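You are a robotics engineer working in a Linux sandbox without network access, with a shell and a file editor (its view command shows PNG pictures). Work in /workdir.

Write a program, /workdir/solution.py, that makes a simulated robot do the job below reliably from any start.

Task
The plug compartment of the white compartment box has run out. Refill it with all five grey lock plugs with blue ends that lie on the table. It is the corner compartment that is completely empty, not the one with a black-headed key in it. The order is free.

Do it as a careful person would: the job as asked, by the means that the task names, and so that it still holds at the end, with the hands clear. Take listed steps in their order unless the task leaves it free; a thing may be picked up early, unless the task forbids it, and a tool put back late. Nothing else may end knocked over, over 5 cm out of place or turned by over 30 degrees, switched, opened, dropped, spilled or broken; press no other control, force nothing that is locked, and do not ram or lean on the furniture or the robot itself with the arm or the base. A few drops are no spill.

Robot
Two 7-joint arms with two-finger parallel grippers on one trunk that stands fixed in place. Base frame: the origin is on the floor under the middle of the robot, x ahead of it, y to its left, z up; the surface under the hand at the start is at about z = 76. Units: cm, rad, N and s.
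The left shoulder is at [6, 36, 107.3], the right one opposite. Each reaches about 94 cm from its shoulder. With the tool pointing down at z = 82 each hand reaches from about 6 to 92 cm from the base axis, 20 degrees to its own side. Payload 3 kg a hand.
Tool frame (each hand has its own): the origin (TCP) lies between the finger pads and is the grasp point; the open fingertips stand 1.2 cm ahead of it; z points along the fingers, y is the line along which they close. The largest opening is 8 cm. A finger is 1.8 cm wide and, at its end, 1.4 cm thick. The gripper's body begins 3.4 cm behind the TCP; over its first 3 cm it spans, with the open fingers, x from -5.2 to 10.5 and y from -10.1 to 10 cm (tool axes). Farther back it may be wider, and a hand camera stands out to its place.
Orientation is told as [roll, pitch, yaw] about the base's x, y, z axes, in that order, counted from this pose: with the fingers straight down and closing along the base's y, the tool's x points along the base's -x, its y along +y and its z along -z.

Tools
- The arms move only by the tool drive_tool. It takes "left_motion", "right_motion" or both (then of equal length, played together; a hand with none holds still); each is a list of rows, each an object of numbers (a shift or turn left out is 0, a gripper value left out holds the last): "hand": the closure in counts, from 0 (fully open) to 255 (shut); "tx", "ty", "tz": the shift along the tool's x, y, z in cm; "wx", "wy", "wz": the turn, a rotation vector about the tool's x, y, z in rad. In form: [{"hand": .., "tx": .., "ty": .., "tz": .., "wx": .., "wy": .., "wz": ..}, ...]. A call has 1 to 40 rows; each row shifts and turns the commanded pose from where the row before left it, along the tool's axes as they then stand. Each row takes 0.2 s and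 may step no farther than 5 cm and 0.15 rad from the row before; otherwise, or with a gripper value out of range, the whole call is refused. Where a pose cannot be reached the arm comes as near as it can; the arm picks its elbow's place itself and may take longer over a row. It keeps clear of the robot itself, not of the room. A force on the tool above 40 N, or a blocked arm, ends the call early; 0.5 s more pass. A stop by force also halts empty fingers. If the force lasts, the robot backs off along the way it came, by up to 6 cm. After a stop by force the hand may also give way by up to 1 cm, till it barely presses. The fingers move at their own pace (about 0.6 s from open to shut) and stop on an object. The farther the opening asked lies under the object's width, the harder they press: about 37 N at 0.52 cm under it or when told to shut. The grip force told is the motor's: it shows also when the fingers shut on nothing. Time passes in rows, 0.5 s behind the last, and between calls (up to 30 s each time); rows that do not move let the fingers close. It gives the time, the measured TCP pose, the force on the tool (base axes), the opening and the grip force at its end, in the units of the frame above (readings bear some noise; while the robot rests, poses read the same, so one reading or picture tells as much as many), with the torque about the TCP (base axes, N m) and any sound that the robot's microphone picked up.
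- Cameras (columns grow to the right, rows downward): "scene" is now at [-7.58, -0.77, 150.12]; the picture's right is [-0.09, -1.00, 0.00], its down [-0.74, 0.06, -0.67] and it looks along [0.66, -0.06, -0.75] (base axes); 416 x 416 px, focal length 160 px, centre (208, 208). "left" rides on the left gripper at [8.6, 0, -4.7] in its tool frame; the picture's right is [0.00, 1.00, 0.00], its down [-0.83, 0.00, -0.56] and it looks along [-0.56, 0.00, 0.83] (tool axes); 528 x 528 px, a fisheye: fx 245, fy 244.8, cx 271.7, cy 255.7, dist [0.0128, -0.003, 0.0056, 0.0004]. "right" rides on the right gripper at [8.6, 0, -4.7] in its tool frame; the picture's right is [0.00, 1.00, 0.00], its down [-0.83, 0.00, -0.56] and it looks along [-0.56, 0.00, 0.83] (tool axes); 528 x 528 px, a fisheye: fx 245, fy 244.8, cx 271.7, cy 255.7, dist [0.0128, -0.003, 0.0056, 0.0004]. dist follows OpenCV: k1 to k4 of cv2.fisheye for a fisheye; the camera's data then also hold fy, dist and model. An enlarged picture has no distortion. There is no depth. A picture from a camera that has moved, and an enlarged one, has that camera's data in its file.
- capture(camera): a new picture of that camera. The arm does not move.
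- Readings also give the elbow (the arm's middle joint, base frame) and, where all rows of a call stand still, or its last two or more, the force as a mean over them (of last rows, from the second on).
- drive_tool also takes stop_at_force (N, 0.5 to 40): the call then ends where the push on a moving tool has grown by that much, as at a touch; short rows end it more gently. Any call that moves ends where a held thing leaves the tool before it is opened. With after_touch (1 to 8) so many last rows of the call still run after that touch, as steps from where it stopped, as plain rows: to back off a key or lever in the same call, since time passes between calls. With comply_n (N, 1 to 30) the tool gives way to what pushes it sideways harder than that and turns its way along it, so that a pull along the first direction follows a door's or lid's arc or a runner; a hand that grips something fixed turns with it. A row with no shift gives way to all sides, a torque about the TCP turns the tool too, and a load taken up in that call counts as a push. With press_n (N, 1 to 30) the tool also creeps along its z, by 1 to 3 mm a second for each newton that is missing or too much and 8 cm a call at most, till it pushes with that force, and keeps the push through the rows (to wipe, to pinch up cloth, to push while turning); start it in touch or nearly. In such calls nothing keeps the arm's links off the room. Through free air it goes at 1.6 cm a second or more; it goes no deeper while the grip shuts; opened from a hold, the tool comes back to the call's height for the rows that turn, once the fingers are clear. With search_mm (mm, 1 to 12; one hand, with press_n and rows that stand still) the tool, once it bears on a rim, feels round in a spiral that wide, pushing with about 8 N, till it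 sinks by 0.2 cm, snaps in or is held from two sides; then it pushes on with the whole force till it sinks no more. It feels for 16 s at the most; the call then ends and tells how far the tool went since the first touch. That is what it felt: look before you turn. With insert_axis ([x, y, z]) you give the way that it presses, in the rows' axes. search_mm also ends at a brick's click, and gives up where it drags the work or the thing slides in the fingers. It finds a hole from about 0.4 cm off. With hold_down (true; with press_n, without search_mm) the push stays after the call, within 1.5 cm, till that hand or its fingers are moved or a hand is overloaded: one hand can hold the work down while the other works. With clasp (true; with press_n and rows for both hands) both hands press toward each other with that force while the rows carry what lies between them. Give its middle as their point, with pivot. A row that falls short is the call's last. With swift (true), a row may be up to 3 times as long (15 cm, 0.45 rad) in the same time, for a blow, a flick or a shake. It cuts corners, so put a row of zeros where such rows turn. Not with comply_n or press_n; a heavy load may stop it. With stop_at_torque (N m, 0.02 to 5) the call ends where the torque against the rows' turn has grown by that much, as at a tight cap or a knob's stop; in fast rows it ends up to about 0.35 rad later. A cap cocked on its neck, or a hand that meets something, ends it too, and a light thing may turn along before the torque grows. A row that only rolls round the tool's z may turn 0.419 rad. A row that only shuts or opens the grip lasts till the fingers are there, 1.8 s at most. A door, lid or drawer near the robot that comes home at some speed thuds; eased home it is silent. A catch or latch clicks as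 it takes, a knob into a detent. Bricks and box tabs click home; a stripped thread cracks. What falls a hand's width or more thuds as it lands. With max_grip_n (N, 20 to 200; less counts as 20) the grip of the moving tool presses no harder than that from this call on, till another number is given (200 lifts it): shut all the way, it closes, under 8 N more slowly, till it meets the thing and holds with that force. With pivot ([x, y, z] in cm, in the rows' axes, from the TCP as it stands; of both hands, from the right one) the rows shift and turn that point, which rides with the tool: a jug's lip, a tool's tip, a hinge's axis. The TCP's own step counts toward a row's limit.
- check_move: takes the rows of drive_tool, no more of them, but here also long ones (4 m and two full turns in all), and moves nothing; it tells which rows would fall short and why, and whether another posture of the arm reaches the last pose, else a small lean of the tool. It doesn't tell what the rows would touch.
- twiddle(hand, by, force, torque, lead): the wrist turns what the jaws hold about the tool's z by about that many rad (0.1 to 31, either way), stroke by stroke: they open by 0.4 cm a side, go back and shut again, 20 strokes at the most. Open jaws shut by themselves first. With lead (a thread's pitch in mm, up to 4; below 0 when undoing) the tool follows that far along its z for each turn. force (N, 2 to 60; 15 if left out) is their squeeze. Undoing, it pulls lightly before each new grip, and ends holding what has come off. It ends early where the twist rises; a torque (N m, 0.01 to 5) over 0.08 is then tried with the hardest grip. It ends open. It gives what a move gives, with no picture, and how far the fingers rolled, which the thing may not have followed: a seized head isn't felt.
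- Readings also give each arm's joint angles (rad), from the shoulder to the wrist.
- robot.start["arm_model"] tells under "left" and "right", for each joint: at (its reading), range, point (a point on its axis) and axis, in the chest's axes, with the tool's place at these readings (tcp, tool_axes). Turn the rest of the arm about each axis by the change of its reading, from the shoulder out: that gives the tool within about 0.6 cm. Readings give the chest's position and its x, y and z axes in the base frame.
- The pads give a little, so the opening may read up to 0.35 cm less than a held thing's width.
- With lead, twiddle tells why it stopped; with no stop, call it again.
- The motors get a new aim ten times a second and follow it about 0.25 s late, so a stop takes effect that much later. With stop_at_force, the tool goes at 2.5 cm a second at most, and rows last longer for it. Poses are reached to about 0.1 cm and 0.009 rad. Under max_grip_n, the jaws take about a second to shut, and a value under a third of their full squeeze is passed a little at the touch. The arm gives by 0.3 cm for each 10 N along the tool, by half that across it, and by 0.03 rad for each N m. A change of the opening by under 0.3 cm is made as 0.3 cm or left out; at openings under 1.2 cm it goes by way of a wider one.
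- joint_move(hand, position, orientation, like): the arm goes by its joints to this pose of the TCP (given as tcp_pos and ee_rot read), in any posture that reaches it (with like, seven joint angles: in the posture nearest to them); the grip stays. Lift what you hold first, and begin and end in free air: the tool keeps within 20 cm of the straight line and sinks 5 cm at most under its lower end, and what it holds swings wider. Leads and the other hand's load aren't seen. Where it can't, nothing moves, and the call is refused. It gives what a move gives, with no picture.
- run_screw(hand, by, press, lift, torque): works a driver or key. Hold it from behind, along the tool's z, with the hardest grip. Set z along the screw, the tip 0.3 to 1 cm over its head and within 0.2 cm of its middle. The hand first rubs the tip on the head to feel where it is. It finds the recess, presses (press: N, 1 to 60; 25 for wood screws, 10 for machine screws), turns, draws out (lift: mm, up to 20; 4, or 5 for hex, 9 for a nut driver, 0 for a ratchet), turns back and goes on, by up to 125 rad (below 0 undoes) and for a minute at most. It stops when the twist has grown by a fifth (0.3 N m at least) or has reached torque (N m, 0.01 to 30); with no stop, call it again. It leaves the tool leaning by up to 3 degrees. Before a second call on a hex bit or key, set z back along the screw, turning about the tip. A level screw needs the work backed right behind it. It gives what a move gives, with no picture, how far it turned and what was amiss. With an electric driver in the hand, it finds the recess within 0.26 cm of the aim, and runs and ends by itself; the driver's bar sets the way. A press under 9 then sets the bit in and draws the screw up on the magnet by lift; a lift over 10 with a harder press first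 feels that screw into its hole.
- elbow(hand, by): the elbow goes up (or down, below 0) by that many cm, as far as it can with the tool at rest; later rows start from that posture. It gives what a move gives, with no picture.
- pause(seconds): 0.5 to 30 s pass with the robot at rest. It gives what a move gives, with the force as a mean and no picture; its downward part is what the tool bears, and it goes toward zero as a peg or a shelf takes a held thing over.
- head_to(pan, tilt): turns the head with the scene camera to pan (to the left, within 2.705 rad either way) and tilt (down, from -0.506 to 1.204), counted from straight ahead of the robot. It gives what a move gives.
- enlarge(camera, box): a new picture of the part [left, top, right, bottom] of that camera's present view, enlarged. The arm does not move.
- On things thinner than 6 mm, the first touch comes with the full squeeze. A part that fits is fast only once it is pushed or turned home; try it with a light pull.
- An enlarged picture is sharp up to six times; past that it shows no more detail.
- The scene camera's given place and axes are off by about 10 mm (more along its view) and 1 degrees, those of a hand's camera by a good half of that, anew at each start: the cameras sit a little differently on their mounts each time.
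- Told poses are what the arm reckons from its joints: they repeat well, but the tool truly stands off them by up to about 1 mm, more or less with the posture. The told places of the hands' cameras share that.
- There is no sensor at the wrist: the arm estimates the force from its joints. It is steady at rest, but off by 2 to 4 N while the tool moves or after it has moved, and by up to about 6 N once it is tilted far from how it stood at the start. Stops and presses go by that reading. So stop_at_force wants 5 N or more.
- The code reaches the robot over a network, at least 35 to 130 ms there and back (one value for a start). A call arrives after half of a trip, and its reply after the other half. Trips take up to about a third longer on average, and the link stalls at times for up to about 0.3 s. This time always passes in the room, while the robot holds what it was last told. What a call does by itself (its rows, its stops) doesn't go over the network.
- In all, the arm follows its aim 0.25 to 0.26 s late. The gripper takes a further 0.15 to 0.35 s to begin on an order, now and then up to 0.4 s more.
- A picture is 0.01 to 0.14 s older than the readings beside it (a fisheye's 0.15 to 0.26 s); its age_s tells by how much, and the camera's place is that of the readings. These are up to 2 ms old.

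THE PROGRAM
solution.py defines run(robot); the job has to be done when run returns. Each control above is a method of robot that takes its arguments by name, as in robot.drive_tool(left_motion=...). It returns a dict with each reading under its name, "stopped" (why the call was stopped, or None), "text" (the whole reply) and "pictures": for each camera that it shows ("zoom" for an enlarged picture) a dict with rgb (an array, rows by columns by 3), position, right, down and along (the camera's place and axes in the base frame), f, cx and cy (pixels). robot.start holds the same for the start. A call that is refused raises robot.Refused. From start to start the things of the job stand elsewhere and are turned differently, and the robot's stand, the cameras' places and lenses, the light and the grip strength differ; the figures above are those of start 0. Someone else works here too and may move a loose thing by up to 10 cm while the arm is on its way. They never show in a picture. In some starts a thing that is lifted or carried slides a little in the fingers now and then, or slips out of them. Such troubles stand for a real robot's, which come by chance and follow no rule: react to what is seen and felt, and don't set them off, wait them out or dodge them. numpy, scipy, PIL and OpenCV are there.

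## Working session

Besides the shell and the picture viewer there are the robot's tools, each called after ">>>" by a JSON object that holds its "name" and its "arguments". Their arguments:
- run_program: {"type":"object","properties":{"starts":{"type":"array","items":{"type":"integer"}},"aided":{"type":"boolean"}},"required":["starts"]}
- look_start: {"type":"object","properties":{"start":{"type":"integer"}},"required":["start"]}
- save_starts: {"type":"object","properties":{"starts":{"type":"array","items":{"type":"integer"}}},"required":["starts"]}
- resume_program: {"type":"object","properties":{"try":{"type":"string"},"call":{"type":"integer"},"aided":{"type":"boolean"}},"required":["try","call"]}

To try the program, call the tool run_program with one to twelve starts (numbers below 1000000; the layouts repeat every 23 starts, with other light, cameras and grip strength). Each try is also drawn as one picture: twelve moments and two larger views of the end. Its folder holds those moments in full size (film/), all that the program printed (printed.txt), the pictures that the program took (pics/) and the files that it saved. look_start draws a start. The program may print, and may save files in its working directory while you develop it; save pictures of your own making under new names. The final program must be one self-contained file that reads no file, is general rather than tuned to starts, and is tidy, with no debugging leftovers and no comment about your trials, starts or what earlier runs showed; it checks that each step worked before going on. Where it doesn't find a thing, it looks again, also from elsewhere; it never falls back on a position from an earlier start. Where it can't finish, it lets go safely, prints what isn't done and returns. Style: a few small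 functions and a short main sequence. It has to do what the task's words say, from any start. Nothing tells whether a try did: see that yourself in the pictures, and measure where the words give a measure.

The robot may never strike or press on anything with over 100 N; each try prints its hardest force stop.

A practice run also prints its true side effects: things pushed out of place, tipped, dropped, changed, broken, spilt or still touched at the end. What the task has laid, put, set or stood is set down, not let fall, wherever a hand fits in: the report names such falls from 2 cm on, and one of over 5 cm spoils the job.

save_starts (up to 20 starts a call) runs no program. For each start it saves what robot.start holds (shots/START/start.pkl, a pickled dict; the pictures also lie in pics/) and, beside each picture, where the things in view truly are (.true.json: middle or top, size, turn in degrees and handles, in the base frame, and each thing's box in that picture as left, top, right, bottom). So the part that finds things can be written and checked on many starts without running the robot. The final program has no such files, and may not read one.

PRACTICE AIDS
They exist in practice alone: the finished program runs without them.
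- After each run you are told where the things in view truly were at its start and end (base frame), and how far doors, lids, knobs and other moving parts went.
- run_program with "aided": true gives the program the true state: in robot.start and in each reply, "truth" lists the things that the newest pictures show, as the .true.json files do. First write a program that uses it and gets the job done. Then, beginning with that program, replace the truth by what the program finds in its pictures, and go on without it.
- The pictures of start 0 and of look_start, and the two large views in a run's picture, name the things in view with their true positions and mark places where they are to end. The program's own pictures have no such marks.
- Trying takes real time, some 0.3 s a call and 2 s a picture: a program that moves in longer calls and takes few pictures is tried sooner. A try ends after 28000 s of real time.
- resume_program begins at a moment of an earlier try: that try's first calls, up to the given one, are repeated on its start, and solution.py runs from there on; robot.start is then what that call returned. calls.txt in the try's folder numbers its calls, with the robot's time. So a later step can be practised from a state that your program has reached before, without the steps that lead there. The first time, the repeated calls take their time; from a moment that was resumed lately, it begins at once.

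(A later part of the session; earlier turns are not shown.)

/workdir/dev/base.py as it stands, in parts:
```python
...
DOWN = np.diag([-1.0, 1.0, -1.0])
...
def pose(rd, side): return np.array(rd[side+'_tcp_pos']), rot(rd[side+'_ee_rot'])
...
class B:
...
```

View /tmp/v.png

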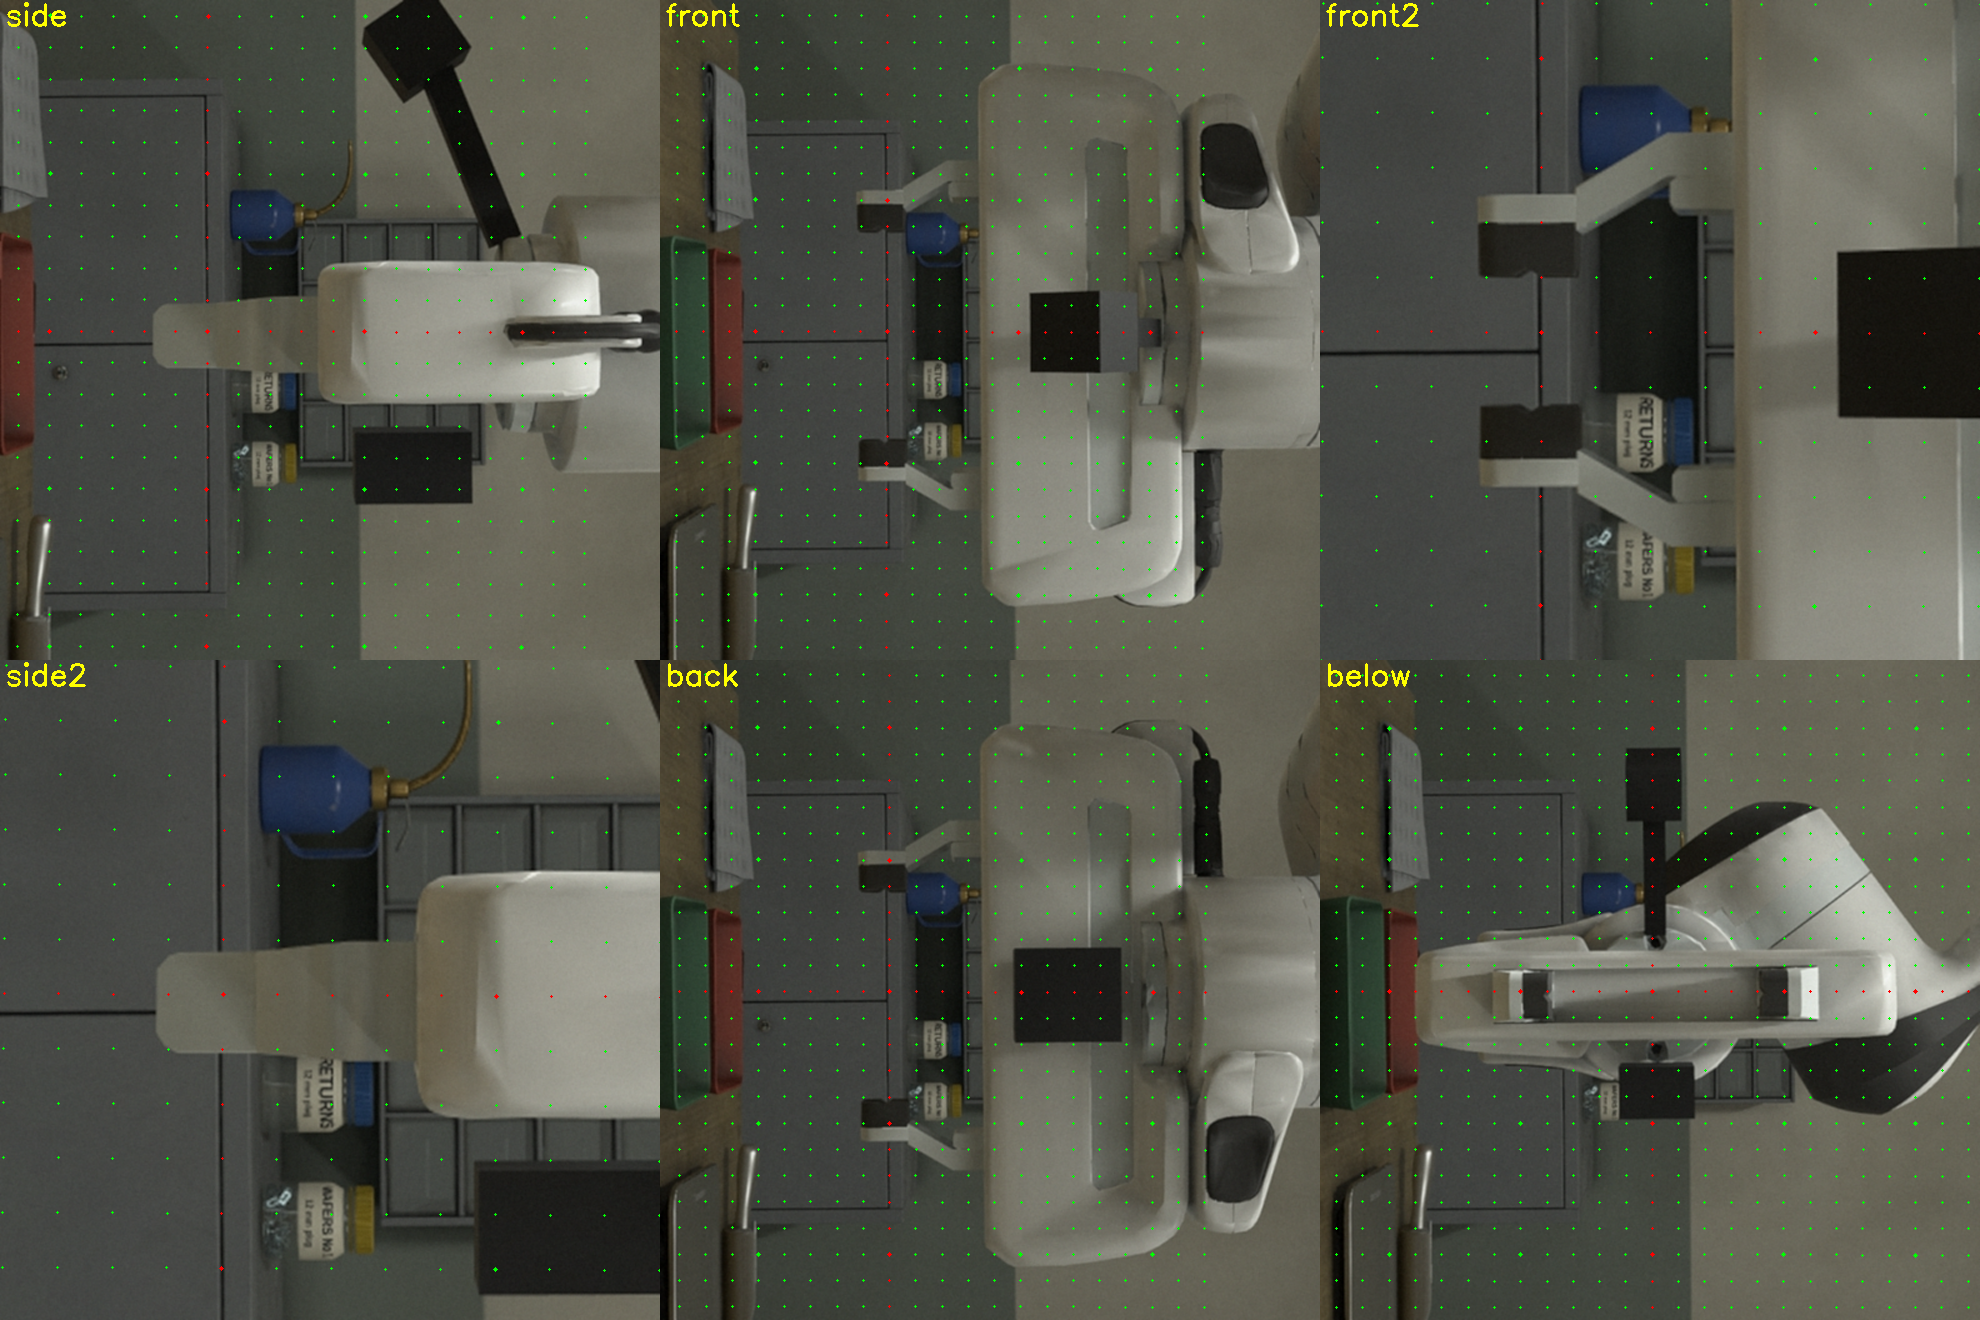

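```bash
cd /workdir; cat >> dev/base.py <<'EOF'
def frame(q):
    return (Rot.from_rotvec([q[4],q[5],0])*Rot.from_rotvec([0,0,q[3]])).as_matrix()@DOWN
def as_q(rd,side):
    p,R=pose(rd,side)
    ax=np.cross([0,0,-1],R[:,2]); s=np.linalg.norm(ax)
    tilt=ax*(np.arcsin(min(s,1))/s if s>1e-9 else 0)
    Y=Rot.from_rotvec(-tilt).as_matrix()@R@DOWN
    mid=-1.2 if side=='left' else 1.2
    yaw=(np.arctan2(Y[1,0],Y[0,0])-mid+np.pi)%(2*np.pi)-np.pi+mid
    return np.r_[p,yaw,tilt[:2]]
def qrows(a,b,step=3.5,turn=0.12):
    n=max(1,int(np.ceil(max(np.linalg.norm(b[:3]-a[:3])/step,(abs(b[3]-a[3])+np.linalg.norm(b[4:]-a[4:]))/turn))))
    qs=np.linspace(a,b,n+1); rows=[]
    for u,v in zip(qs,qs[1:]):
        R=frame(u)
        rows.append(dict(zip(['tx','ty','tz','wx','wy','wz'],map(float,[*(R.T@(v[:3]-u[:3])),*Rot.from_matrix(R.T@frame(v)).as_rotvec()]))))
    return rows
def lean(p,deg,sh=(6,36)):
    d=np.array(p[:2],float)-sh; d/=np.linalg.norm(d)
    return np.radians(deg)*np.array([d[1],-d[0]])
def stretch(q,sh=np.array([6,36,107.3])):
    z=frame(q)[:,2]; v=q[:3]-20.69*z-sh; a=v@z
    return np.hypot(a,np.linalg.norm(v-a*z)-8.8)
def gq(b,side,q,step=3.5,hand=None,quiet=False,**kw):
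    q=np.array(q,float)
    rows=qrows(as_q(b.rd,side),q,step)+[{},{}]
    if hand is not None: rows[0]['hand']=hand
    for i in range(0,len(rows),40):
        b.rd=b.r.drive_tool(**{side+'_motion':rows[i:i+40]},**kw)
        if b.rd['stopped']: break
    if not quiet: print('gq',np.round(q,2),'err',np.round(as_q(b.rd,side)-q,3),'str %.1f'%stretch(q),b.rd['stopped'],b.rd[side+'_joint angles'],'F',b.rd[side+'_ft_force'],'t',b.rd['clock'])
    return b.rd
EOF
cat > dev/e3.py <<'EOF'
def run(robot):
    np.set_printoptions(suppress=True,linewidth=200)
    b=B(robot); out=[]
    gq(b,'right',[38,-55,108,0,0,0])
    views=[(50,40,0,0),(50,15,0,0),(50,-10,0,0),(72,-2,0,0),(78,18,0,0),(78,40,0,0),(82,32,-90,15),(82,35,-180,25),(80,8,-180,25),(62,-5,-180,0),(62,25,-180,0),(55,10,-90,0)]
    for x,y,yaw,t in views:
        rd=gq(b,'left',[x,y,100,np.radians(yaw),*lean((x,y),t)])
        c=robot.capture(camera='left')
        out.append(dict(pic=c['pictures']['left'],rd={k:v for k,v in rd.items() if k!='pictures'},truth=c.get('truth')))
    pickle.dump(out,open('survey.pkl','wb'))
    gq(b,'left',[40,15,90,0,0,0],hand=255)
    gq(b,'left',[40,15,79,0,0,0])
    rd=gq(b,'left',[40,15,76.5,0,0,0],step=0.15,stop_at_force=6); print(rd['text'])
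    rd=robot.pause(seconds=0.5); print(rd['left_tcp_pos'],rd['left_ft_force'])
    b.rd=rd
    gq(b,'left',[40,15,95,0,0,0])
    gq(b,'left',[75,36,95,-np.pi,0,0])
    for d,t in [(79,0),(79.5,0),(80,0),(80.5,0),(84,12),(84.5,12),(85,12),(86,25),(86.5,25),(87,25),(87.5,25),(87,35),(87.5,35),(88,35),(88.5,35),(89,35),(88,45),(88.5,45),(89,45),(89.5,45)]:
        p=[6+d,36,77.3]; q=np.r_[p,-np.pi,lean(p,t)]; q2=q+[0,0,8,0,0,0]
        r=robot.check_move(left_motion=qrows(as_q(b.rd,'left'),q2)+qrows(q2,q,1.0))
        print(d,t,'%.2f'%stretch(q),r['text'][:200])
EOF
cat dev/base.py dev/e3.py > solution.py

```

```text
(no output)
```

>>> {"name": "run_program", "arguments": {"starts": [1], "aided": true}}

```text
start 1: the program ran to its end; ended at 61 s after 51 calls; force stops 0; side effects: none; picture: runs/005_start1/film.png
truly, at the start (base frame, cm): lock plug middle [91.4, 24.1, 76.7], turned -179.0 degrees; lock plug middle [63.5, 6.8, 76.7], turned 62.0 degrees; lock plug middle [56.6, 25.3, 76.7], turned 15.0 degrees; lock plug middle [65.1, -9.2, 76.7], turned -27.0 degrees; lock plug middle [53.3, -5.9, 76.7], turned -133.0 degrees; second key middle [60.9, 32.8, 77.2], turned to -37.2 degrees (shut -150.0, open 150.0); second key middle [61.9, 41.5, 76.6], turned to -3.5 degrees (shut -150.0, open 150.0); key middle [62.1, 39.2, 76.3], turned 24.0 degrees; key ring middle [62.7, 31.5, 77.6], turned to 30.6 degrees (shut -150.0, open 150.0); key middle [60.8, 44.4, 76.9], turned -149.0 degrees; key ring middle [63.8, 42.8, 76.8], turned to -37.9 degrees (shut -150.0, open 150.0); key pair middle [60.7, 34.6, 76.5], turned 28.0 degrees; key pair middle [67.4, 31.5, 79.4], turned 172.0 degrees; key middle [69.7, 37.3, 78.0], turned -31.0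 degrees; key pair middle [65.4, 29.3, 78.2], turned -49.0 degrees; key pair middle [65.4, 45.9, 77.4], turned 75.0 degrees
truly, at the end (base frame, cm): lock plug middle [91.4, 24.1, 76.7], turned -179.0 degrees; full plug compartment top [86.5, 4.8, 76.3], turned 91.0 degrees; lock plug middle [63.5, 6.8, 76.7], turned 62.0 degrees; lock plug middle [56.6, 25.3, 76.7], turned 15.0 degrees; lock plug middle [65.1, -9.2, 76.7], turned -27.0 degrees; lock plug middle [53.3, -5.9, 76.7], turned -133.0 degrees; key ring middle [72.8, 34.8, 79.3], turned to -21.3 degrees (shut -150.0, open 150.0); key pair middle [73.7, 38.3, 79.0], turned 83.0 degrees; second key middle [72.5, 32.6, 79.4], turned to 47.5 degrees (shut -150.0, open 150.0); key pair middle [71.5, 32.0, 78.9], turned -111.0 degrees; key middle [74.8, 36.2, 77.6], turned 12.0 degrees; second key middle [69.6, 33.7, 78.7], turned to 37.5 degrees (shut -150.0, open 150.0); key ring middle [70.9, 30.8, 78.8], turned to -6.8 degrees (shut -150.0, open 150.0); second key middle [73.2, 30.6, 78.4], turned to 19.4 degrees (shut -150.0, open 150.0); key pair middle [67.4, 31.5, 79.4], turned 172.0 degrees; key ring middle [74.6, 34.3, 77.3], turned to -0.8 degrees (shut -150.0, open 150.0)
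truly, parts that move: second key turns from -150 (shut) to 150 (open) degrees: -37.2 at the start, -37.2 to -37.2 on the way, -37.2 at the end; second key turns from -150 (shut) to 150 (open) degrees: -3.5 at the start, -3.5 to -3.5 on the way, -3.5 at the end; key ring turns from -150 (shut) to 150 (open) degrees: 30.6 at the start, 30.6 to 30.6 on the way, 30.6 at the end; key ring turns from -150 (shut) to 150 (open) degrees: -37.9 at the start, -37.9 to -37.9 on the way, -37.9 at the end; key ring turns from -150 (shut) to 150 (open) degrees: 30.3 at the start, 30.3 to 30.3 on the way, 30.3 at the end; second key turns from -150 (shut) to 150 (open) degrees: 5.3 at the start, 5.3 to 5.3 on the way, 5.3 at the end; second key turns from -150 (shut) to 150 (open) degrees: 20 at the start, 20 to 20 on the way, 20 at the end; second key turns from -150 (shut) to 150 (open) degrees: 52.3 at the start, 52.3 to 52.3 on the way, 52.3 at the end
 0.391, 0.506, 2.625, -0.838, 0.251, 1.168]
left_elbow: [25.12, 34.41, 133.8]
right_tcp_pos: [37.95, -54.95, 107.99]
right_ee_rot: [0.0, 0.002, 0.004]
right_ft_force: [-1.6, -0.3, 0.0]
right_ft_torque: [-0.17, -0.09, 0.07]
right_gripper_width: 8.0
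right_finger_force: 0.1
right_joint angles: [-0.103, -0.602, -0.393, 2.583, -0.241, 1.136, -0.33]
right_elbow: [-5.9, -37.91, 137.71]
left joints allow a turn about the tool's z of: [5.061, -2.443]
chest position: [0.01, -0.01, 107.31]
chest axes: [[1.0, 0.0, 0.0], [0.0, 1.0, 0.0], [0.0, 0.0, 1.0]]
head pan, tilt: [0.201, 0.712]
stopped in row 15 (left hand): the force on the tool changed by as much as was asked; the commanded pose now lies on the row's line, as far along as the tool got
[40.02, 15.03, 77.23] [0.1, -0.1, 1.5]
gq [40. 15. 95.  0.  0.  0.] err [ 0.01  -0.02  -0.02   0.    -0.003  0.004] str 32.3 None [-0.316, -0.38, 0.911, 2.676, 0.447, 0.759, 0.223] F [0.0, 0.3, 0.4] t 51.7
gq [75.   36.   95.   -3.14  0.    0.  ] err [ 0.05  -0.03   0.09  -0.006  0.005 -0.003] str 60.8 None [-0.571, 0.682, 0.719, 1.581, -0.501, 1.066, -2.864] F [0.2, -0.4, 1.1] t 58.1
79 0 70.81 every row is in reach
79.5 0 71.31 every row is in reach
80 0 71.81 every row is in reach
80.5 0 72.30 left hand would fall short: row 12 (row 12: the arm is stretched; short by 1.0 cm and 0.0 rad; no clear posture reaches the last pose from here; it does with the tool turned by [0.367, -0.367, 0.0] ra
84 12 72.03 every row is in reach
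84.5 12 72.52 left hand would fall short: row 12 (row 12: the arm is stretched; short by 1.0 cm and 0.0 rad; no clear posture reaches the last pose from here)
85 12 73.02 left hand would fall short: row 6, 11, 14 (row 6: the arm is stretched; short by 0.4 cm and 0.0 rad; no clear posture reaches the last pose from here)
86 25 70.88 every row is in reach
86.5 25 71.37 every row is in reach
87 25 71.86 every row is in reach
87.5 25 72.35 left hand would fall short: row 13 (row 13: the arm is stretched; short by 0.9 cm and 0.0 rad; no clear posture reaches the last pose from here)
87 35 70.29 every row is in reach
87.5 35 70.78 every row is in reach
88 35 71.26 every row is in reach
88.5 35 71.74 every row is in reach
89 35 72.23 left hand would fall short: row 15 (row 15: the arm is stretched; short by 1.0 cm and 0.0 rad; no clear posture reaches the last pose from here)
88 45 70.53 every row is in reach
88.5 45 71.01 every row is in reach
89 45 71.49 every row is in reach
89.5 45 71.96 every row is in reach
```

```bash
cd /workdir; cut -c1-250 runs/005_start1/printed.txt | head -30; python3 -c "
import pickle, numpy as np, cv2
o=pickle.load(open('runs/005_start1/survey.pkl','rb'))
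ims=[v['pic']['rgb'][:430] for v in o]
cv2.imwrite('/tmp/v.png',np.vstack([np.hstack(ims[i:i+3]) for i in range(0,len(ims),3)])[:,:,::-1])
"
```

```text
gq [ 38. -55. 108.   0.   0.   0.] err [-0.03   0.03  -0.02   0.002 -0.     0.002] str 90.2 None [-0.101, -0.6, -0.393, 2.583, -0.243, 1.134, -0.33] F [-2.6, 0.8, 0.7] t 3.6
gq [ 50.  40. 100.   0.   0.  -0.] err [0.03  0.03  0.02  0.002 0.    0.   ] str 37.8 None [-0.073, -0.22, -0.019, 2.513, -0.005, 0.846, -0.086] F [0.4, -0.6, 1.5] t 5.2
gq [ 50.  15. 100.   0.  -0.  -0.] err [-0.06 -0.04  0.06  0.    0.    0.  ] str 42.1 None [0.154, -0.093, 0.291, 2.368, 0.035, 0.862, 0.422] F [-0.1, 0.6, 1.0] t 8.0
gq [ 50. -10. 100.   0.  -0.  -0.] err [-0.01  0.   -0.08  0.    0.    0.  ] str 56.5 None [0.421, 0.361, 0.429, 1.808, -0.175, 1.009, 0.92] F [0.5, -0.4, 1.7] t 10.7
gq [ 72.  -2. 100.   0.  -0.  -0.] err [-0.04  0.    0.    0.    0.    0.  ] str 68.7 None [0.344, 0.806, 0.298, 1.072, -0.222, 1.293, 0.616] F [0.1, 0.1, 0.5] t 13.3
gq [ 78.  18. 100.   0.  -0.  -0.] err [ 0.02  -0.04   0.03   0.    -0.002  0.   ] str 66.8 None [0.077, 0.709, 0.25, 1.227, -0.171, 1.225, 0.326] F [0.6, -0.6, 1.6] t 15.6
gq [ 78.  40. 100.   0.   0.  -0.] err [0.03 0.   0.04 0.   0.   0.  ] str 64.7 None [-0.22, 0.62, 0.223, 1.372, -0.14, 1.166, 0.017] F [1.2, 0.1, 0.7] t 18.2
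gq [ 82.    32.   100.    -1.57  -0.01  -0.26] err [ 0.07   0.     0.01   0.001  0.005 -0.001] str 63.1 None [-0.332, 0.66, 0.501, 1.456, -0.401, 0.855, -1.304] F [0.6, 0.0, 1.1] t 22.5
gq [ 82.    35.   100.    -3.14  -0.01  -0.44] err [-0.01  -0.01  -0.04  -0.    -0.003 -0.002] str 59.8 None [-0.595, 0.674, 0.731, 1.616, -0.691, 0.634, -2.73] F [0.9, -2.7, 1.2] t 26.6
gq [ 80.     8.   100.    -3.14  -0.15  -0.41] err [-0.03   0.05  -0.07   0.002 -0.001  0.001] str 62.9 None [-0.201, 0.785, 0.745, 1.447, -0.733, 0.714, -2.393] F [0.9, -0.9, 1.8] t 29.4
gq [ 62.    -5.   100.    -3.14  -0.    -0.  ] err [-0.04   0.02   0.02  -0.    -0.002 -0.003] str 62.1 None [-0.009, 0.679, 0.841, 1.515, -0.531, 1.185, -2.218] F [0.3, 0.8, 2.2] t 31.9
gq [ 62.    25.   100.    -3.14  -0.    -0.  ] err [ 0.06   0.02   0.13  -0.002  0.005  0.004] str 50.1 None [-0.735, 0.255, 0.972, 2.061, -0.262, 0.956, -2.768] F [0.6, 0.5, 0.9] t 34.9
gq [ 55.    10.   100.    -1.57  -0.    -0.  ] err [ 0.01  -0.02  -0.06   0.002  0.002 -0.004] str 48.6 None [-0.363, 0.155, 0.871, 2.135, -0.154, 0.909, -0.972] F [0.4, -1.2, 0.6] t 38.9
gq [40. 15. 90.  0.  0.  0.] err [-0.08  -0.04   0.01  -0.005 -0.002  0.   ] str 31.3 None [-0.361, -0.192, 0.969, 2.717, 0.305, 0.553, 0.332] F [-0.2, 1.4, 1.2] t 42.8
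gq [40. 15. 79.  0.  0.  0.] err [-0.02   0.02   0.08   0.002  0.     0.   ] str 32.1 None [-0.213, 0.332, 0.611, 2.656, -0.737, 0.281, 1.089] F [1.5, -0.4, 2.4] t 44.6
gq [40.  15.  76.5  0.   0.   0. ] err [0.03  0.04  0.73  0.002 0.    0.   ] str 32.8 stopped in row 15 (left hand): the force on the tool changed by as much as was asked; the commanded pose now lies on the row's line, as far along as the tool got [-
clock: 48.4
left_tcp_pos: [40.03, 15.04, 77.23]
left_ee_rot: [0.0, 0.0, 0.002]
left_ft_force: [0.2, 0.1, 1.5]
left_ft_torque: [-0.12, -0.12, 0.24]
left_gripper_width: 0.0
left_finger_force: 18.9
left_joint angles: [-0.129, 0.391, 0.506, 2.625, -0.838, 0.251, 1.168]
left_elbow: [25.12, 34.41, 133.8]
right_tcp_pos: [37.95, -54.95, 107.99]
right_ee_rot: [0.0, 0.002, 0.004]
right_ft_force: [-1.6, -0.3, 0.0]
right_ft_torque: [-0.17, -0.09, 0.07]
right_gripper_width: 8.0
```

View /tmp/v.png

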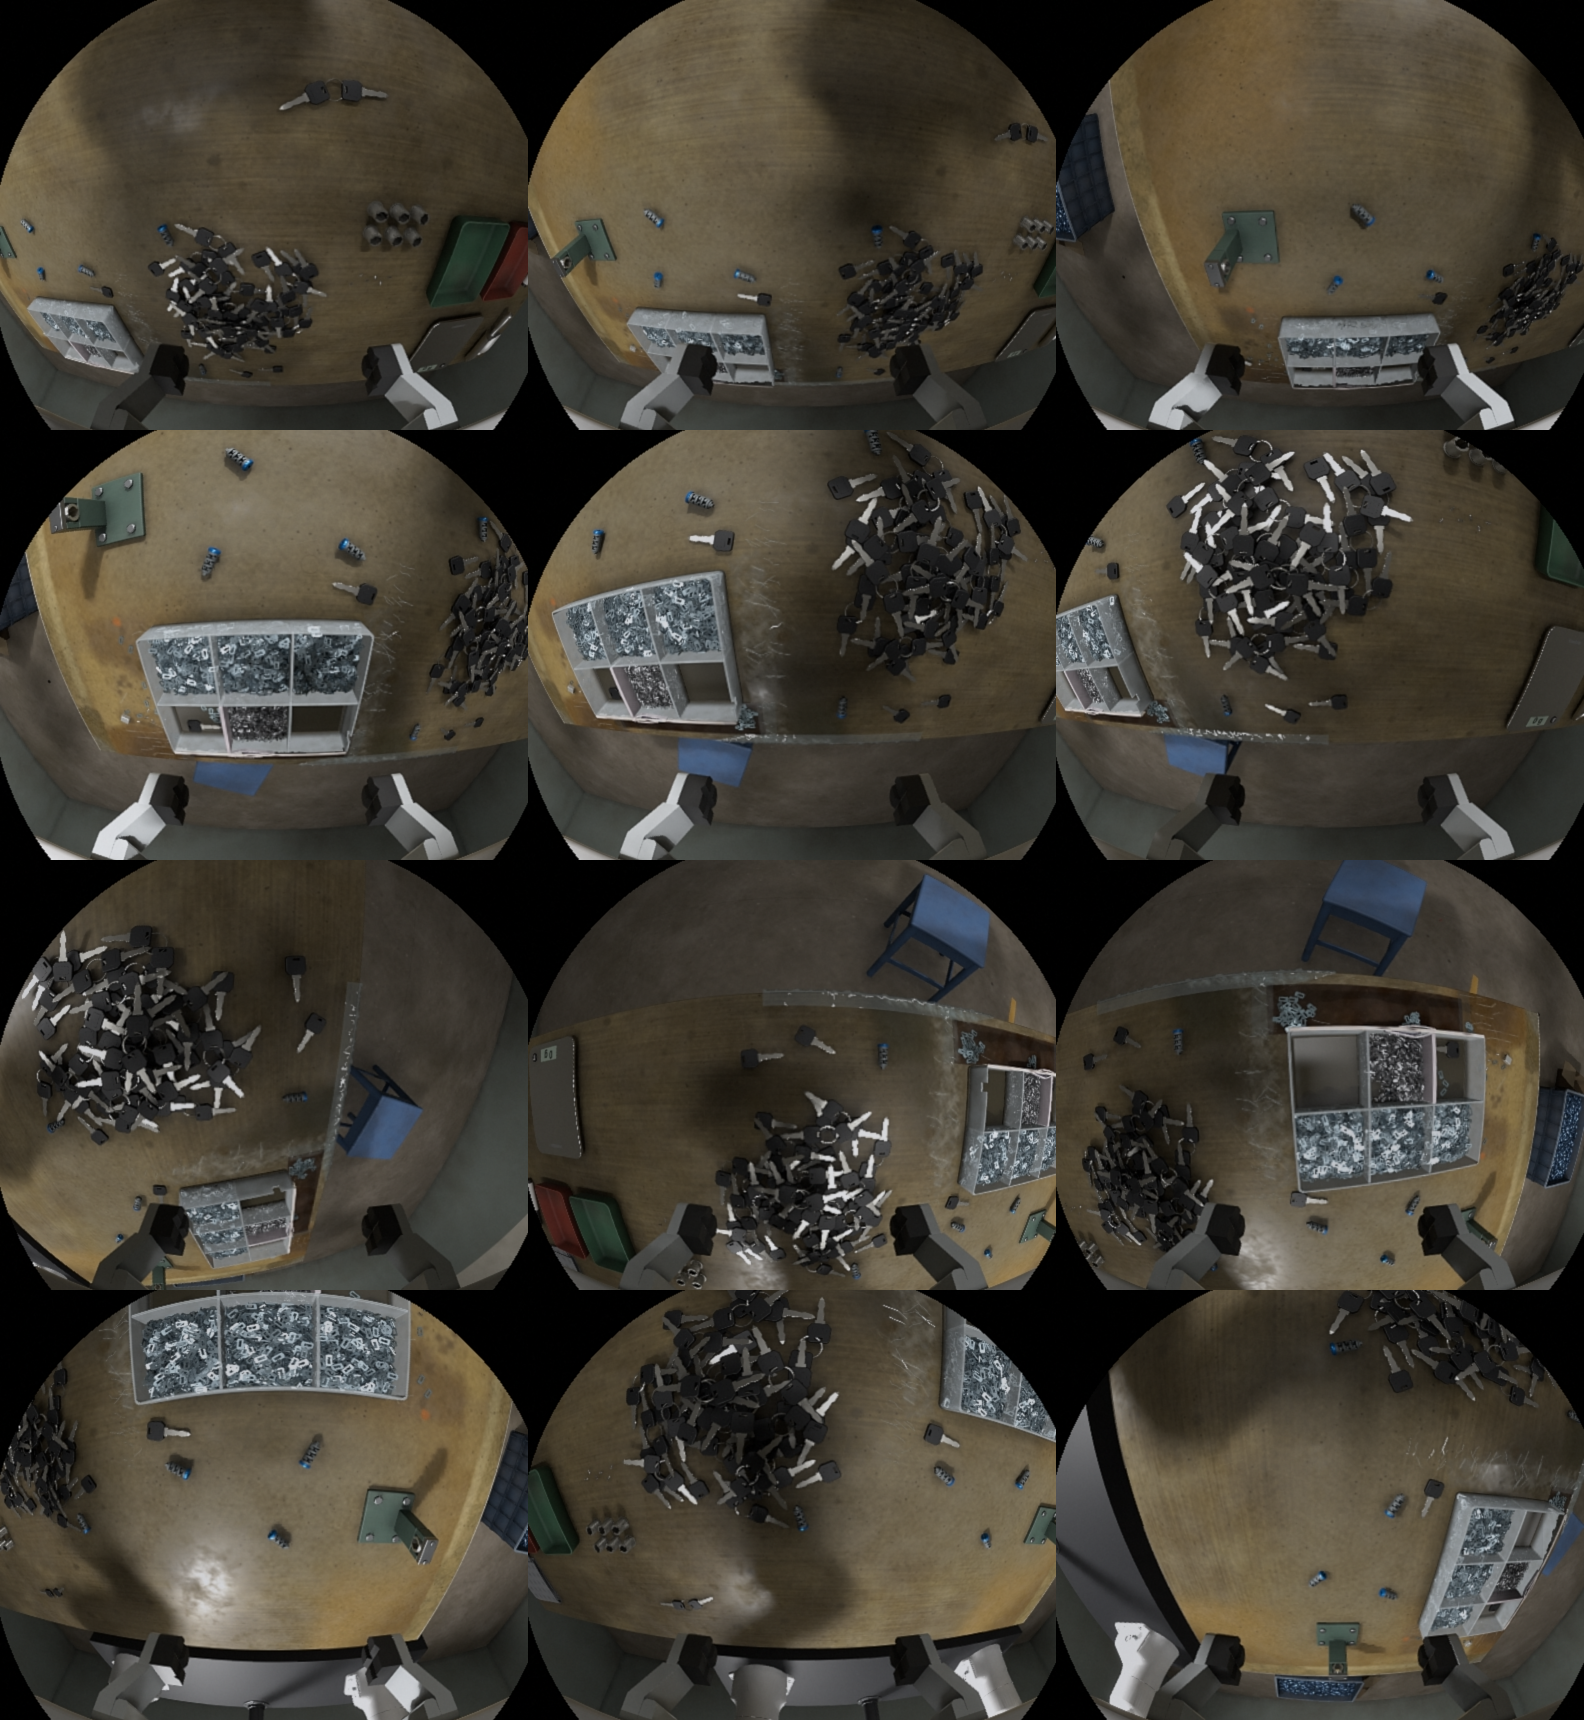

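```bash
cd /workdir; cat > dev/e4.py <<'EOF'
def run(robot):
    np.set_printoptions(suppress=True,linewidth=200)
    b=B(robot); out=[]
    gq(b,'right',[38,-55,108,0,0,0],quiet=True)
    views=[(58,42,0,0),(56,17,0,0),(55,-8,0,0),(72,-4,0,8),(82,4,0,15),(84,22,0,10),(84,42,0,10),(82,28,-90,10),(82,38,-180,15),(80,10,-180,15),(62,-5,-180,0),(62,25,-180,0),(50,15,-180,0),(55,0,-90,0)]
    for x,y,yaw,t in views:
        rd=gq(b,'left',[x,y,100,np.radians(yaw),*lean((x,y),t)],quiet=True)
        c=robot.capture(camera='left')
        out.append(dict(pic=c['pictures']['left'],rd={k:v for k,v in rd.items() if k!='pictures'},truth=c.get('truth')))
    pickle.dump(out,open('survey.pkl','wb'))
EOF
cat dev/base.py dev/e4.py > solution.py

```

```text
(no output)
```

>>> {"name": "run_program", "arguments": {"starts": [3,7,8,19], "aided": true}}

```text
start 3: the program ran to its end; ended at 41 s after 29 calls; force stops 0; side effects: none; picture: runs/006_start3/film.png
truly, at the start (base frame, cm): lock plug middle [91.9, 26.3, 76.7], turned 22.0 degrees; lock plug middle [52.6, 19.3, 76.7], turned 126.0 degrees; lock plug middle [81.5, 24.5, 76.7], turned -169.0 degrees; lock plug middle [60.3, 8.9, 76.7], turned 18.0 degrees; lock plug middle [47.3, 9.1, 76.7], turned -175.0 degrees; second key middle [51.8, 40.4, 76.4], turned to 5.3 degrees (shut -150.0, open 150.0); second key middle [56.6, 39.3, 77.3], turned to 52.3 degrees (shut -150.0, open 150.0); second key middle [55.9, 42.8, 77.2], turned to -37.2 degrees (shut -150.0, open 150.0); key ring middle [57.7, 41.5, 77.6], turned to 30.6 degrees (shut -150.0, open 150.0); key pair middle [60.4, 39.3, 78.2], turned -49.0 degrees; second key middle [55.4, 41.4, 76.3], turned to -49.4 degrees (shut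 -150.0, open 150.0); key pair middle [55.7, 44.6, 76.5], turned 28.0 degrees; key pair middle [57.7, 36.1, 76.3], turned -62.0 degrees; key middle [58.9, 39.5, 77.5], turned -149.0 degrees; key middle [56.9, 33.3, 76.3], turned 117.0 degrees; key pair middle [62.4, 41.4, 79.4], turned 172.0 degrees
truly, at the end (base frame, cm): full plug compartment top [81.5, 14.8, 76.3], turned 91.0 degrees; lock plug middle [52.6, 19.3, 76.7], turned 126.0 degrees; lock plug middle [81.5, 24.5, 76.7], turned -169.0 degrees; lock plug middle [60.3, 8.9, 76.7], turned 18.0 degrees; lock plug middle [47.3, 9.1, 76.7], turned -175.0 degrees; key middle [63.2, 17.5, 76.3], turned -102.0 degrees; compartment box middle [77.1, 5.7, 78.4], turned 91.0 degrees; centre-window wafer middle [83.6, -0.6, 76.5], turned -102.0 degrees; key middle [84.8, -3.0, 76.6], turned 90.0 degrees; key middle [56.9, 33.3, 76.3], turned 117.0 degrees; steel channel middle [84.2, -18.0, 76.4], turned 62.0 degrees; key middle [61.0, 34.5, 77.0], turned 156.0 degrees; second key middle [64.0, 33.8, 76.3], turned to -2.8 degrees (shut -150.0, open 150.0); second key middle [64.5, 35.4, 77.5], turned to 39.9 degrees (shut -150.0, open 150.0); second key middle [66.7, 35.8, 77.9], turned to 1.8 degrees (shut -150.0, open 150.0); key pair middle [59.8, 38.0, 76.4], turned 121.0 degrees
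truly, parts that move: second key turns from -150 (shut) to 150 (open) degrees: 5.3 at the start, 5.3 to 5.3 on the way, 5.3 at the end; second key turns from -150 (shut) to 150 (open) degrees: 52.3 at the start, 52.3 to 52.3 on the way, 52.3 at the end; second key turns from -150 (shut) to 150 (open) degrees: -37.2 at the start, -37.2 to -37.2 on the way, -37.2 at the end; key ring turns from -150 (shut) to 150 (open) degrees: 30.6 at the start, -39.6 to 30.6 on the way, 23.6 at the end; second key turns from -150 (shut) to 150 (open) degrees: -49.4 at the start, -49.4 to -49.4 on the way, -49.4 at the end; second key turns from -150 (shut) to 150 (open) degrees: 37.5 at the start, 37.5 to 37.5 on the way, 37.5 at the end; second key turns from -150 (shut) to 150 (open) degrees: 47.5 at the start, 47.5 to 47.5 on the way, 47.5 at the end; second key turns from -150 (shut) to 150 (open) degrees: -2.8 at the start, -2.8 to -2.8 on the way, -2.8 at the end

start 7: the program ran to its end; ended at 40 s after 29 calls; force stops 0; side effects: none; picture: runs/006_start7/film.png
truly, at the start (base frame, cm): lock plug middle [89.5, 14.7, 76.7], turned 56.0 degrees; full plug compartment top [81.5, -0.2, 76.3], turned 91.0 degrees; lock plug middle [91.9, 23.4, 76.7], turned 155.0 degrees; lock plug middle [68.8, 14.4, 76.7], turned 9.0 degrees; lock plug middle [49.4, -14.2, 76.7], turned 35.0 degrees; lock plug middle [46.6, -0.6, 76.7], turned 63.0 degrees; key ring middle [57.7, 26.5, 77.6], turned to 30.6 degrees (shut -150.0, open 150.0); second key middle [55.9, 27.8, 77.2], turned to -37.2 degrees (shut -150.0, open 150.0); key pair middle [60.4, 24.3, 78.2], turned -49.0 degrees; second key middle [56.7, 24.3, 77.3], turned to 52.3 degrees (shut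 -150.0, open 150.0); key pair middle [62.4, 26.4, 79.4], turned 172.0 degrees; key ring middle [53.0, 27.5, 76.4], turned to 30.3 degrees (shut -150.0, open 150.0); second key middle [51.8, 25.4, 76.4], turned to 5.3 degrees (shut -150.0, open 150.0); key pair middle [55.7, 29.6, 76.5], turned 28.0 degrees; second key middle [55.4, 26.4, 76.3], turned to -49.4 degrees (shut -150.0, open 150.0); key middle [58.9, 24.5, 77.5], turned -149.0 degrees
truly, at the end (base frame, cm): lock plug middle [89.5, 14.7, 76.7], turned 56.0 degrees; full plug compartment top [81.5, -0.2, 76.3], turned 91.0 degrees; lock plug middle [91.9, 23.4, 76.7], turned 155.0 degrees; lock plug middle [68.8, 14.4, 76.7], turned 9.0 degrees; lock plug middle [49.4, -14.2, 76.7], turned 35.0 degrees; lock plug middle [46.6, -0.6, 76.7], turned 63.0 degrees; key middle [63.2, 2.5, 76.3], turned -102.0 degrees; key middle [56.9, 18.3, 76.3], turned 117.0 degrees; key middle [61.0, 19.5, 77.0], turned 156.0 degrees; second key middle [64.0, 18.8, 76.3], turned to -2.8 degrees (shut -150.0, open 150.0); second key middle [64.5, 20.4, 77.5], turned to 39.9 degrees (shut -150.0, open 150.0); key ring middle [62.1, 20.2, 76.3], turned to 23.6 degrees (shut -150.0, open 150.0); second key middle [66.7, 20.8, 77.9], turned to 1.8 degrees (shut -150.0, open 150.0); key pair middle [57.7, 21.1, 76.3], turned -62.0 degrees; key pair middle [59.8, 23.0, 76.4], turned 121.0 degrees; key ring middle [63.4, 22.4, 77.6], turned to -6.4 degrees (shut -150.0, open 150.0)
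truly, parts that move: key ring turns from -150 (shut) to 150 (open) degrees: 30.6 at the start, 30.6 to 30.6 on the way, 30.6 at the end; second key turns from -150 (shut) to 150 (open) degrees: -37.2 at the start, -37.2 to -37.2 on the way, -37.2 at the end; second key turns from -150 (shut) to 150 (open) degrees: 52.3 at the start, 52.3 to 52.3 on the way, 52.3 at the end; key ring turns from -150 (shut) to 150 (open) degrees: 30.3 at the start, 30.3 to 30.3 on the way, 30.3 at the end; second key turns from -150 (shut) to 150 (open) degrees: 5.3 at the start, 5.3 to 5.3 on the way, 5.3 at the end; second key turns from -150 (shut) to 150 (open) degrees: -49.4 at the start, -49.4 to -49.4 on the way, -49.4 at the end; key ring turns from -150 (shut) to 150 (open) degrees: -37.9 at the start, -37.9 to -37.9 on the way, -37.9 at the end; second key turns from -150 (shut) to 150 (open) degrees: -14 at the start, -14 to -14 on the way, -14 at the end

start 8: the program ran to its end; ended at 43 s after 29 calls; force stops 0; side effects: none; picture: runs/006_start8/film.png
truly, at the start (base frame, cm): lock plug middle [89.2, 21.5, 76.7], turned 23.0 degrees; lock plug middle [59.6, 17.4, 76.7], turned 162.0 degrees; lock plug middle [51.9, 30.0, 76.7], turned -128.0 degrees; lock plug middle [58.5, 12.1, 76.7], turned 158.0 degrees; lock plug middle [51.5, 3.4, 76.7], turned -69.0 degrees; second key middle [51.8, 35.4, 76.4], turned to 5.3 degrees (shut -150.0, open 150.0); second key middle [56.7, 34.2, 77.3], turned to 52.3 degrees (shut -150.0, open 150.0); second key middle [55.9, 37.8, 77.2], turned to -37.2 degrees (shut -150.0, open 150.0); second key middle [55.5, 36.4, 76.3], turned to -49.4 degrees (shut -150.0, open 150.0); key pair middle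 [55.8, 39.6, 76.5], turned 28.0 degrees; key pair middle [57.7, 31.1, 76.3], turned -62.0 degrees; key pair middle [60.4, 34.3, 78.2], turned -49.0 degrees; key middle [56.9, 28.3, 76.3], turned 117.0 degrees; key middle [58.9, 34.5, 77.5], turned -149.0 degrees; key pair middle [57.5, 37.3, 76.6], turned -151.0 degrees; key middle [57.1, 44.1, 76.3], turned 24.0 degrees
truly, at the end (base frame, cm): lock plug middle [89.2, 21.5, 76.7], turned 23.0 degrees; full plug compartment top [81.5, 9.8, 76.3], turned 91.0 degrees; lock plug middle [59.6, 17.4, 76.7], turned 162.0 degrees; lock plug middle [51.9, 30.0, 76.7], turned -128.0 degrees; lock plug middle [58.5, 12.1, 76.7], turned 158.0 degrees; lock plug middle [51.5, 3.4, 76.7], turned -69.0 degrees; key middle [63.2, 12.5, 76.3], turned -102.0 degrees; compartment box middle [77.1, 0.7, 78.4], turned 91.0 degrees; key middle [56.9, 28.3, 76.3], turned 117.0 degrees; key middle [61.0, 29.4, 77.0], turned 156.0 degrees; second key middle [64.0, 28.8, 76.3], turned to -2.8 degrees (shut -150.0, open 150.0); key middle [84.8, -8.0, 76.6], turned 90.0 degrees; second key middle [64.5, 30.4, 77.5], turned to 39.9 degrees (shut -150.0, open 150.0); second key middle [66.7, 30.7, 77.9], turned to 1.8 degrees (shut -150.0, open 150.0); key pair middle [57.7, 31.1, 76.3], turned -62.0 degrees; key pair middle [59.9, 33.0, 76.4], turned 121.0 degrees
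truly, parts that move: second key turns from -150 (shut) to 150 (open) degrees: 5.3 at the start, 5.3 to 5.3 on the way, 5.3 at the end; second key turns from -150 (shut) to 150 (open) degrees: 52.3 at the start, 52.3 to 52.3 on the way, 52.3 at the end; second key turns from -150 (shut) to 150 (open) degrees: -37.2 at the start, -37.2 to -37.2 on the way, -37.2 at the end; second key turns from -150 (shut) to 150 (open) degrees: -49.4 at the start, -49.4 to -49.4 on the way, -49.4 at the end; second key turns from -150 (shut) to 150 (open) degrees: 37.5 at the start, 37.5 to 37.5 on the way, 37.5 at the end; second key turns from -150 (shut) to 150 (open) degrees: 47.5 at the start, 47.5 to 47.5 on the way, 47.5 at the end; second key turns from -150 (shut) to 150 (open) degrees: -44.7 at the start, -44.7 to -44.7 on the way, -44.7 at the end; key ring turns from -150 (shut) to 150 (open) degrees: 30.6 at the start, 30.6 to 30.6 on the way, 30.6 at the end

start 19: the program ran to its end; ended at 42 s after 29 calls; force stops 0; side effects: none; picture: runs/006_start19/film.png
truly, at the start (base frame, cm): lock plug middle [91.8, 27.8, 76.7], turned -81.0 degrees; full plug compartment top [81.5, 14.8, 76.3], turned 91.0 degrees; lock plug middle [70.2, 25.3, 76.7], turned -136.0 degrees; lock plug middle [58.1, 15.1, 76.7], turned -69.0 degrees; lock plug middle [52.7, -3.5, 76.7], turned 30.0 degrees; lock plug middle [50.7, 11.5, 76.7], turned 62.0 degrees; key ring middle [57.7, 41.5, 77.6], turned to 30.6 degrees (shut -150.0, open 150.0); second key middle [55.9, 42.8, 77.2], turned to -37.2 degrees (shut -150.0, open 150.0); key pair middle [62.4, 41.4, 79.4], turned 172.0 degrees; key pair middle [60.4, 39.3, 78.2], turned -49.0 degrees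; second key middle [56.6, 39.3, 77.3], turned to 52.3 degrees (shut -150.0, open 150.0); key ring middle [53.0, 42.5, 76.4], turned to 30.3 degrees (shut -150.0, open 150.0); key pair middle [55.7, 44.6, 76.5], turned 28.0 degrees; second key middle [51.8, 40.4, 76.4], turned to 5.3 degrees (shut -150.0, open 150.0); second key middle [64.6, 43.7, 78.7], turned to 37.5 degrees (shut -150.0, open 150.0); second key middle [55.4, 41.4, 76.3], turned to -49.4 degrees (shut -150.0, open 150.0)
truly, at the end (base frame, cm): full plug compartment top [81.5, 14.8, 76.3], turned 91.0 degrees; lock plug middle [70.2, 25.3, 76.7], turned -136.0 degrees; lock plug middle [58.1, 15.1, 76.7], turned -69.0 degrees; lock plug middle [52.7, -3.5, 76.7], turned 30.0 degrees; lock plug middle [50.7, 11.5, 76.7], turned 62.0 degrees; key middle [63.2, 17.5, 76.3], turned -102.0 degrees; compartment box middle [77.1, 5.7, 78.4], turned 91.0 degrees; centre-window wafer middle [83.6, -0.6, 76.5], turned -102.0 degrees; key middle [84.8, -3.0, 76.6], turned 90.0 degrees; key middle [56.9, 33.3, 76.3], turned 117.0 degrees; steel channel middle [84.2, -18.0, 76.4], turned 62.0 degrees; key middle [61.0, 34.5, 77.0], turned 156.0 degrees; second key middle [64.0, 33.8, 76.3], turned to -2.8 degrees (shut -150.0, open 150.0); second key middle [64.5, 35.4, 77.5], turned to 39.9 degrees (shut -150.0, open 150.0); second key middle [66.7, 35.8, 77.9], turned to 1.8 degrees (shut -150.0, open 150.0); key pair middle [59.8, 38.0, 76.4], turned 121.0 degrees
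truly, parts that move: key ring turns from -150 (shut) to 150 (open) degrees: 30.6 at the start, 30.6 to 30.6 on the way, 30.6 at the end; second key turns from -150 (shut) to 150 (open) degrees: -37.2 at the start, -37.2 to -37.2 on the way, -37.2 at the end; second key turns from -150 (shut) to 150 (open) degrees: 52.3 at the start, 52.3 to 52.3 on the way, 52.3 at the end; key ring turns from -150 (shut) to 150 (open) degrees: 30.3 at the start, 30.3 to 30.3 on the way, 30.3 at the end; second key turns from -150 (shut) to 150 (open) degrees: 5.3 at the start, 5.3 to 5.3 on the way, 5.3 at the end; second key turns from -150 (shut) to 150 (open) degrees: 37.5 at the start, 37.5 to 37.5 on the way, 37.5 at the end; second key turns from -150 (shut) to 150 (open) degrees: -49.4 at the start, -49.4 to -49.4 on the way, -49.4 at the end; key ring turns from -150 (shut) to 150 (open) degrees: -6.8 at the start, -6.8 to -6.8 on the way, -6.8 at the end
```

```bash
ls /workdir/runs
```

```text
003_start0
004_start0
005_start1
006_start19
006_start3
006_start7
006_start8
```

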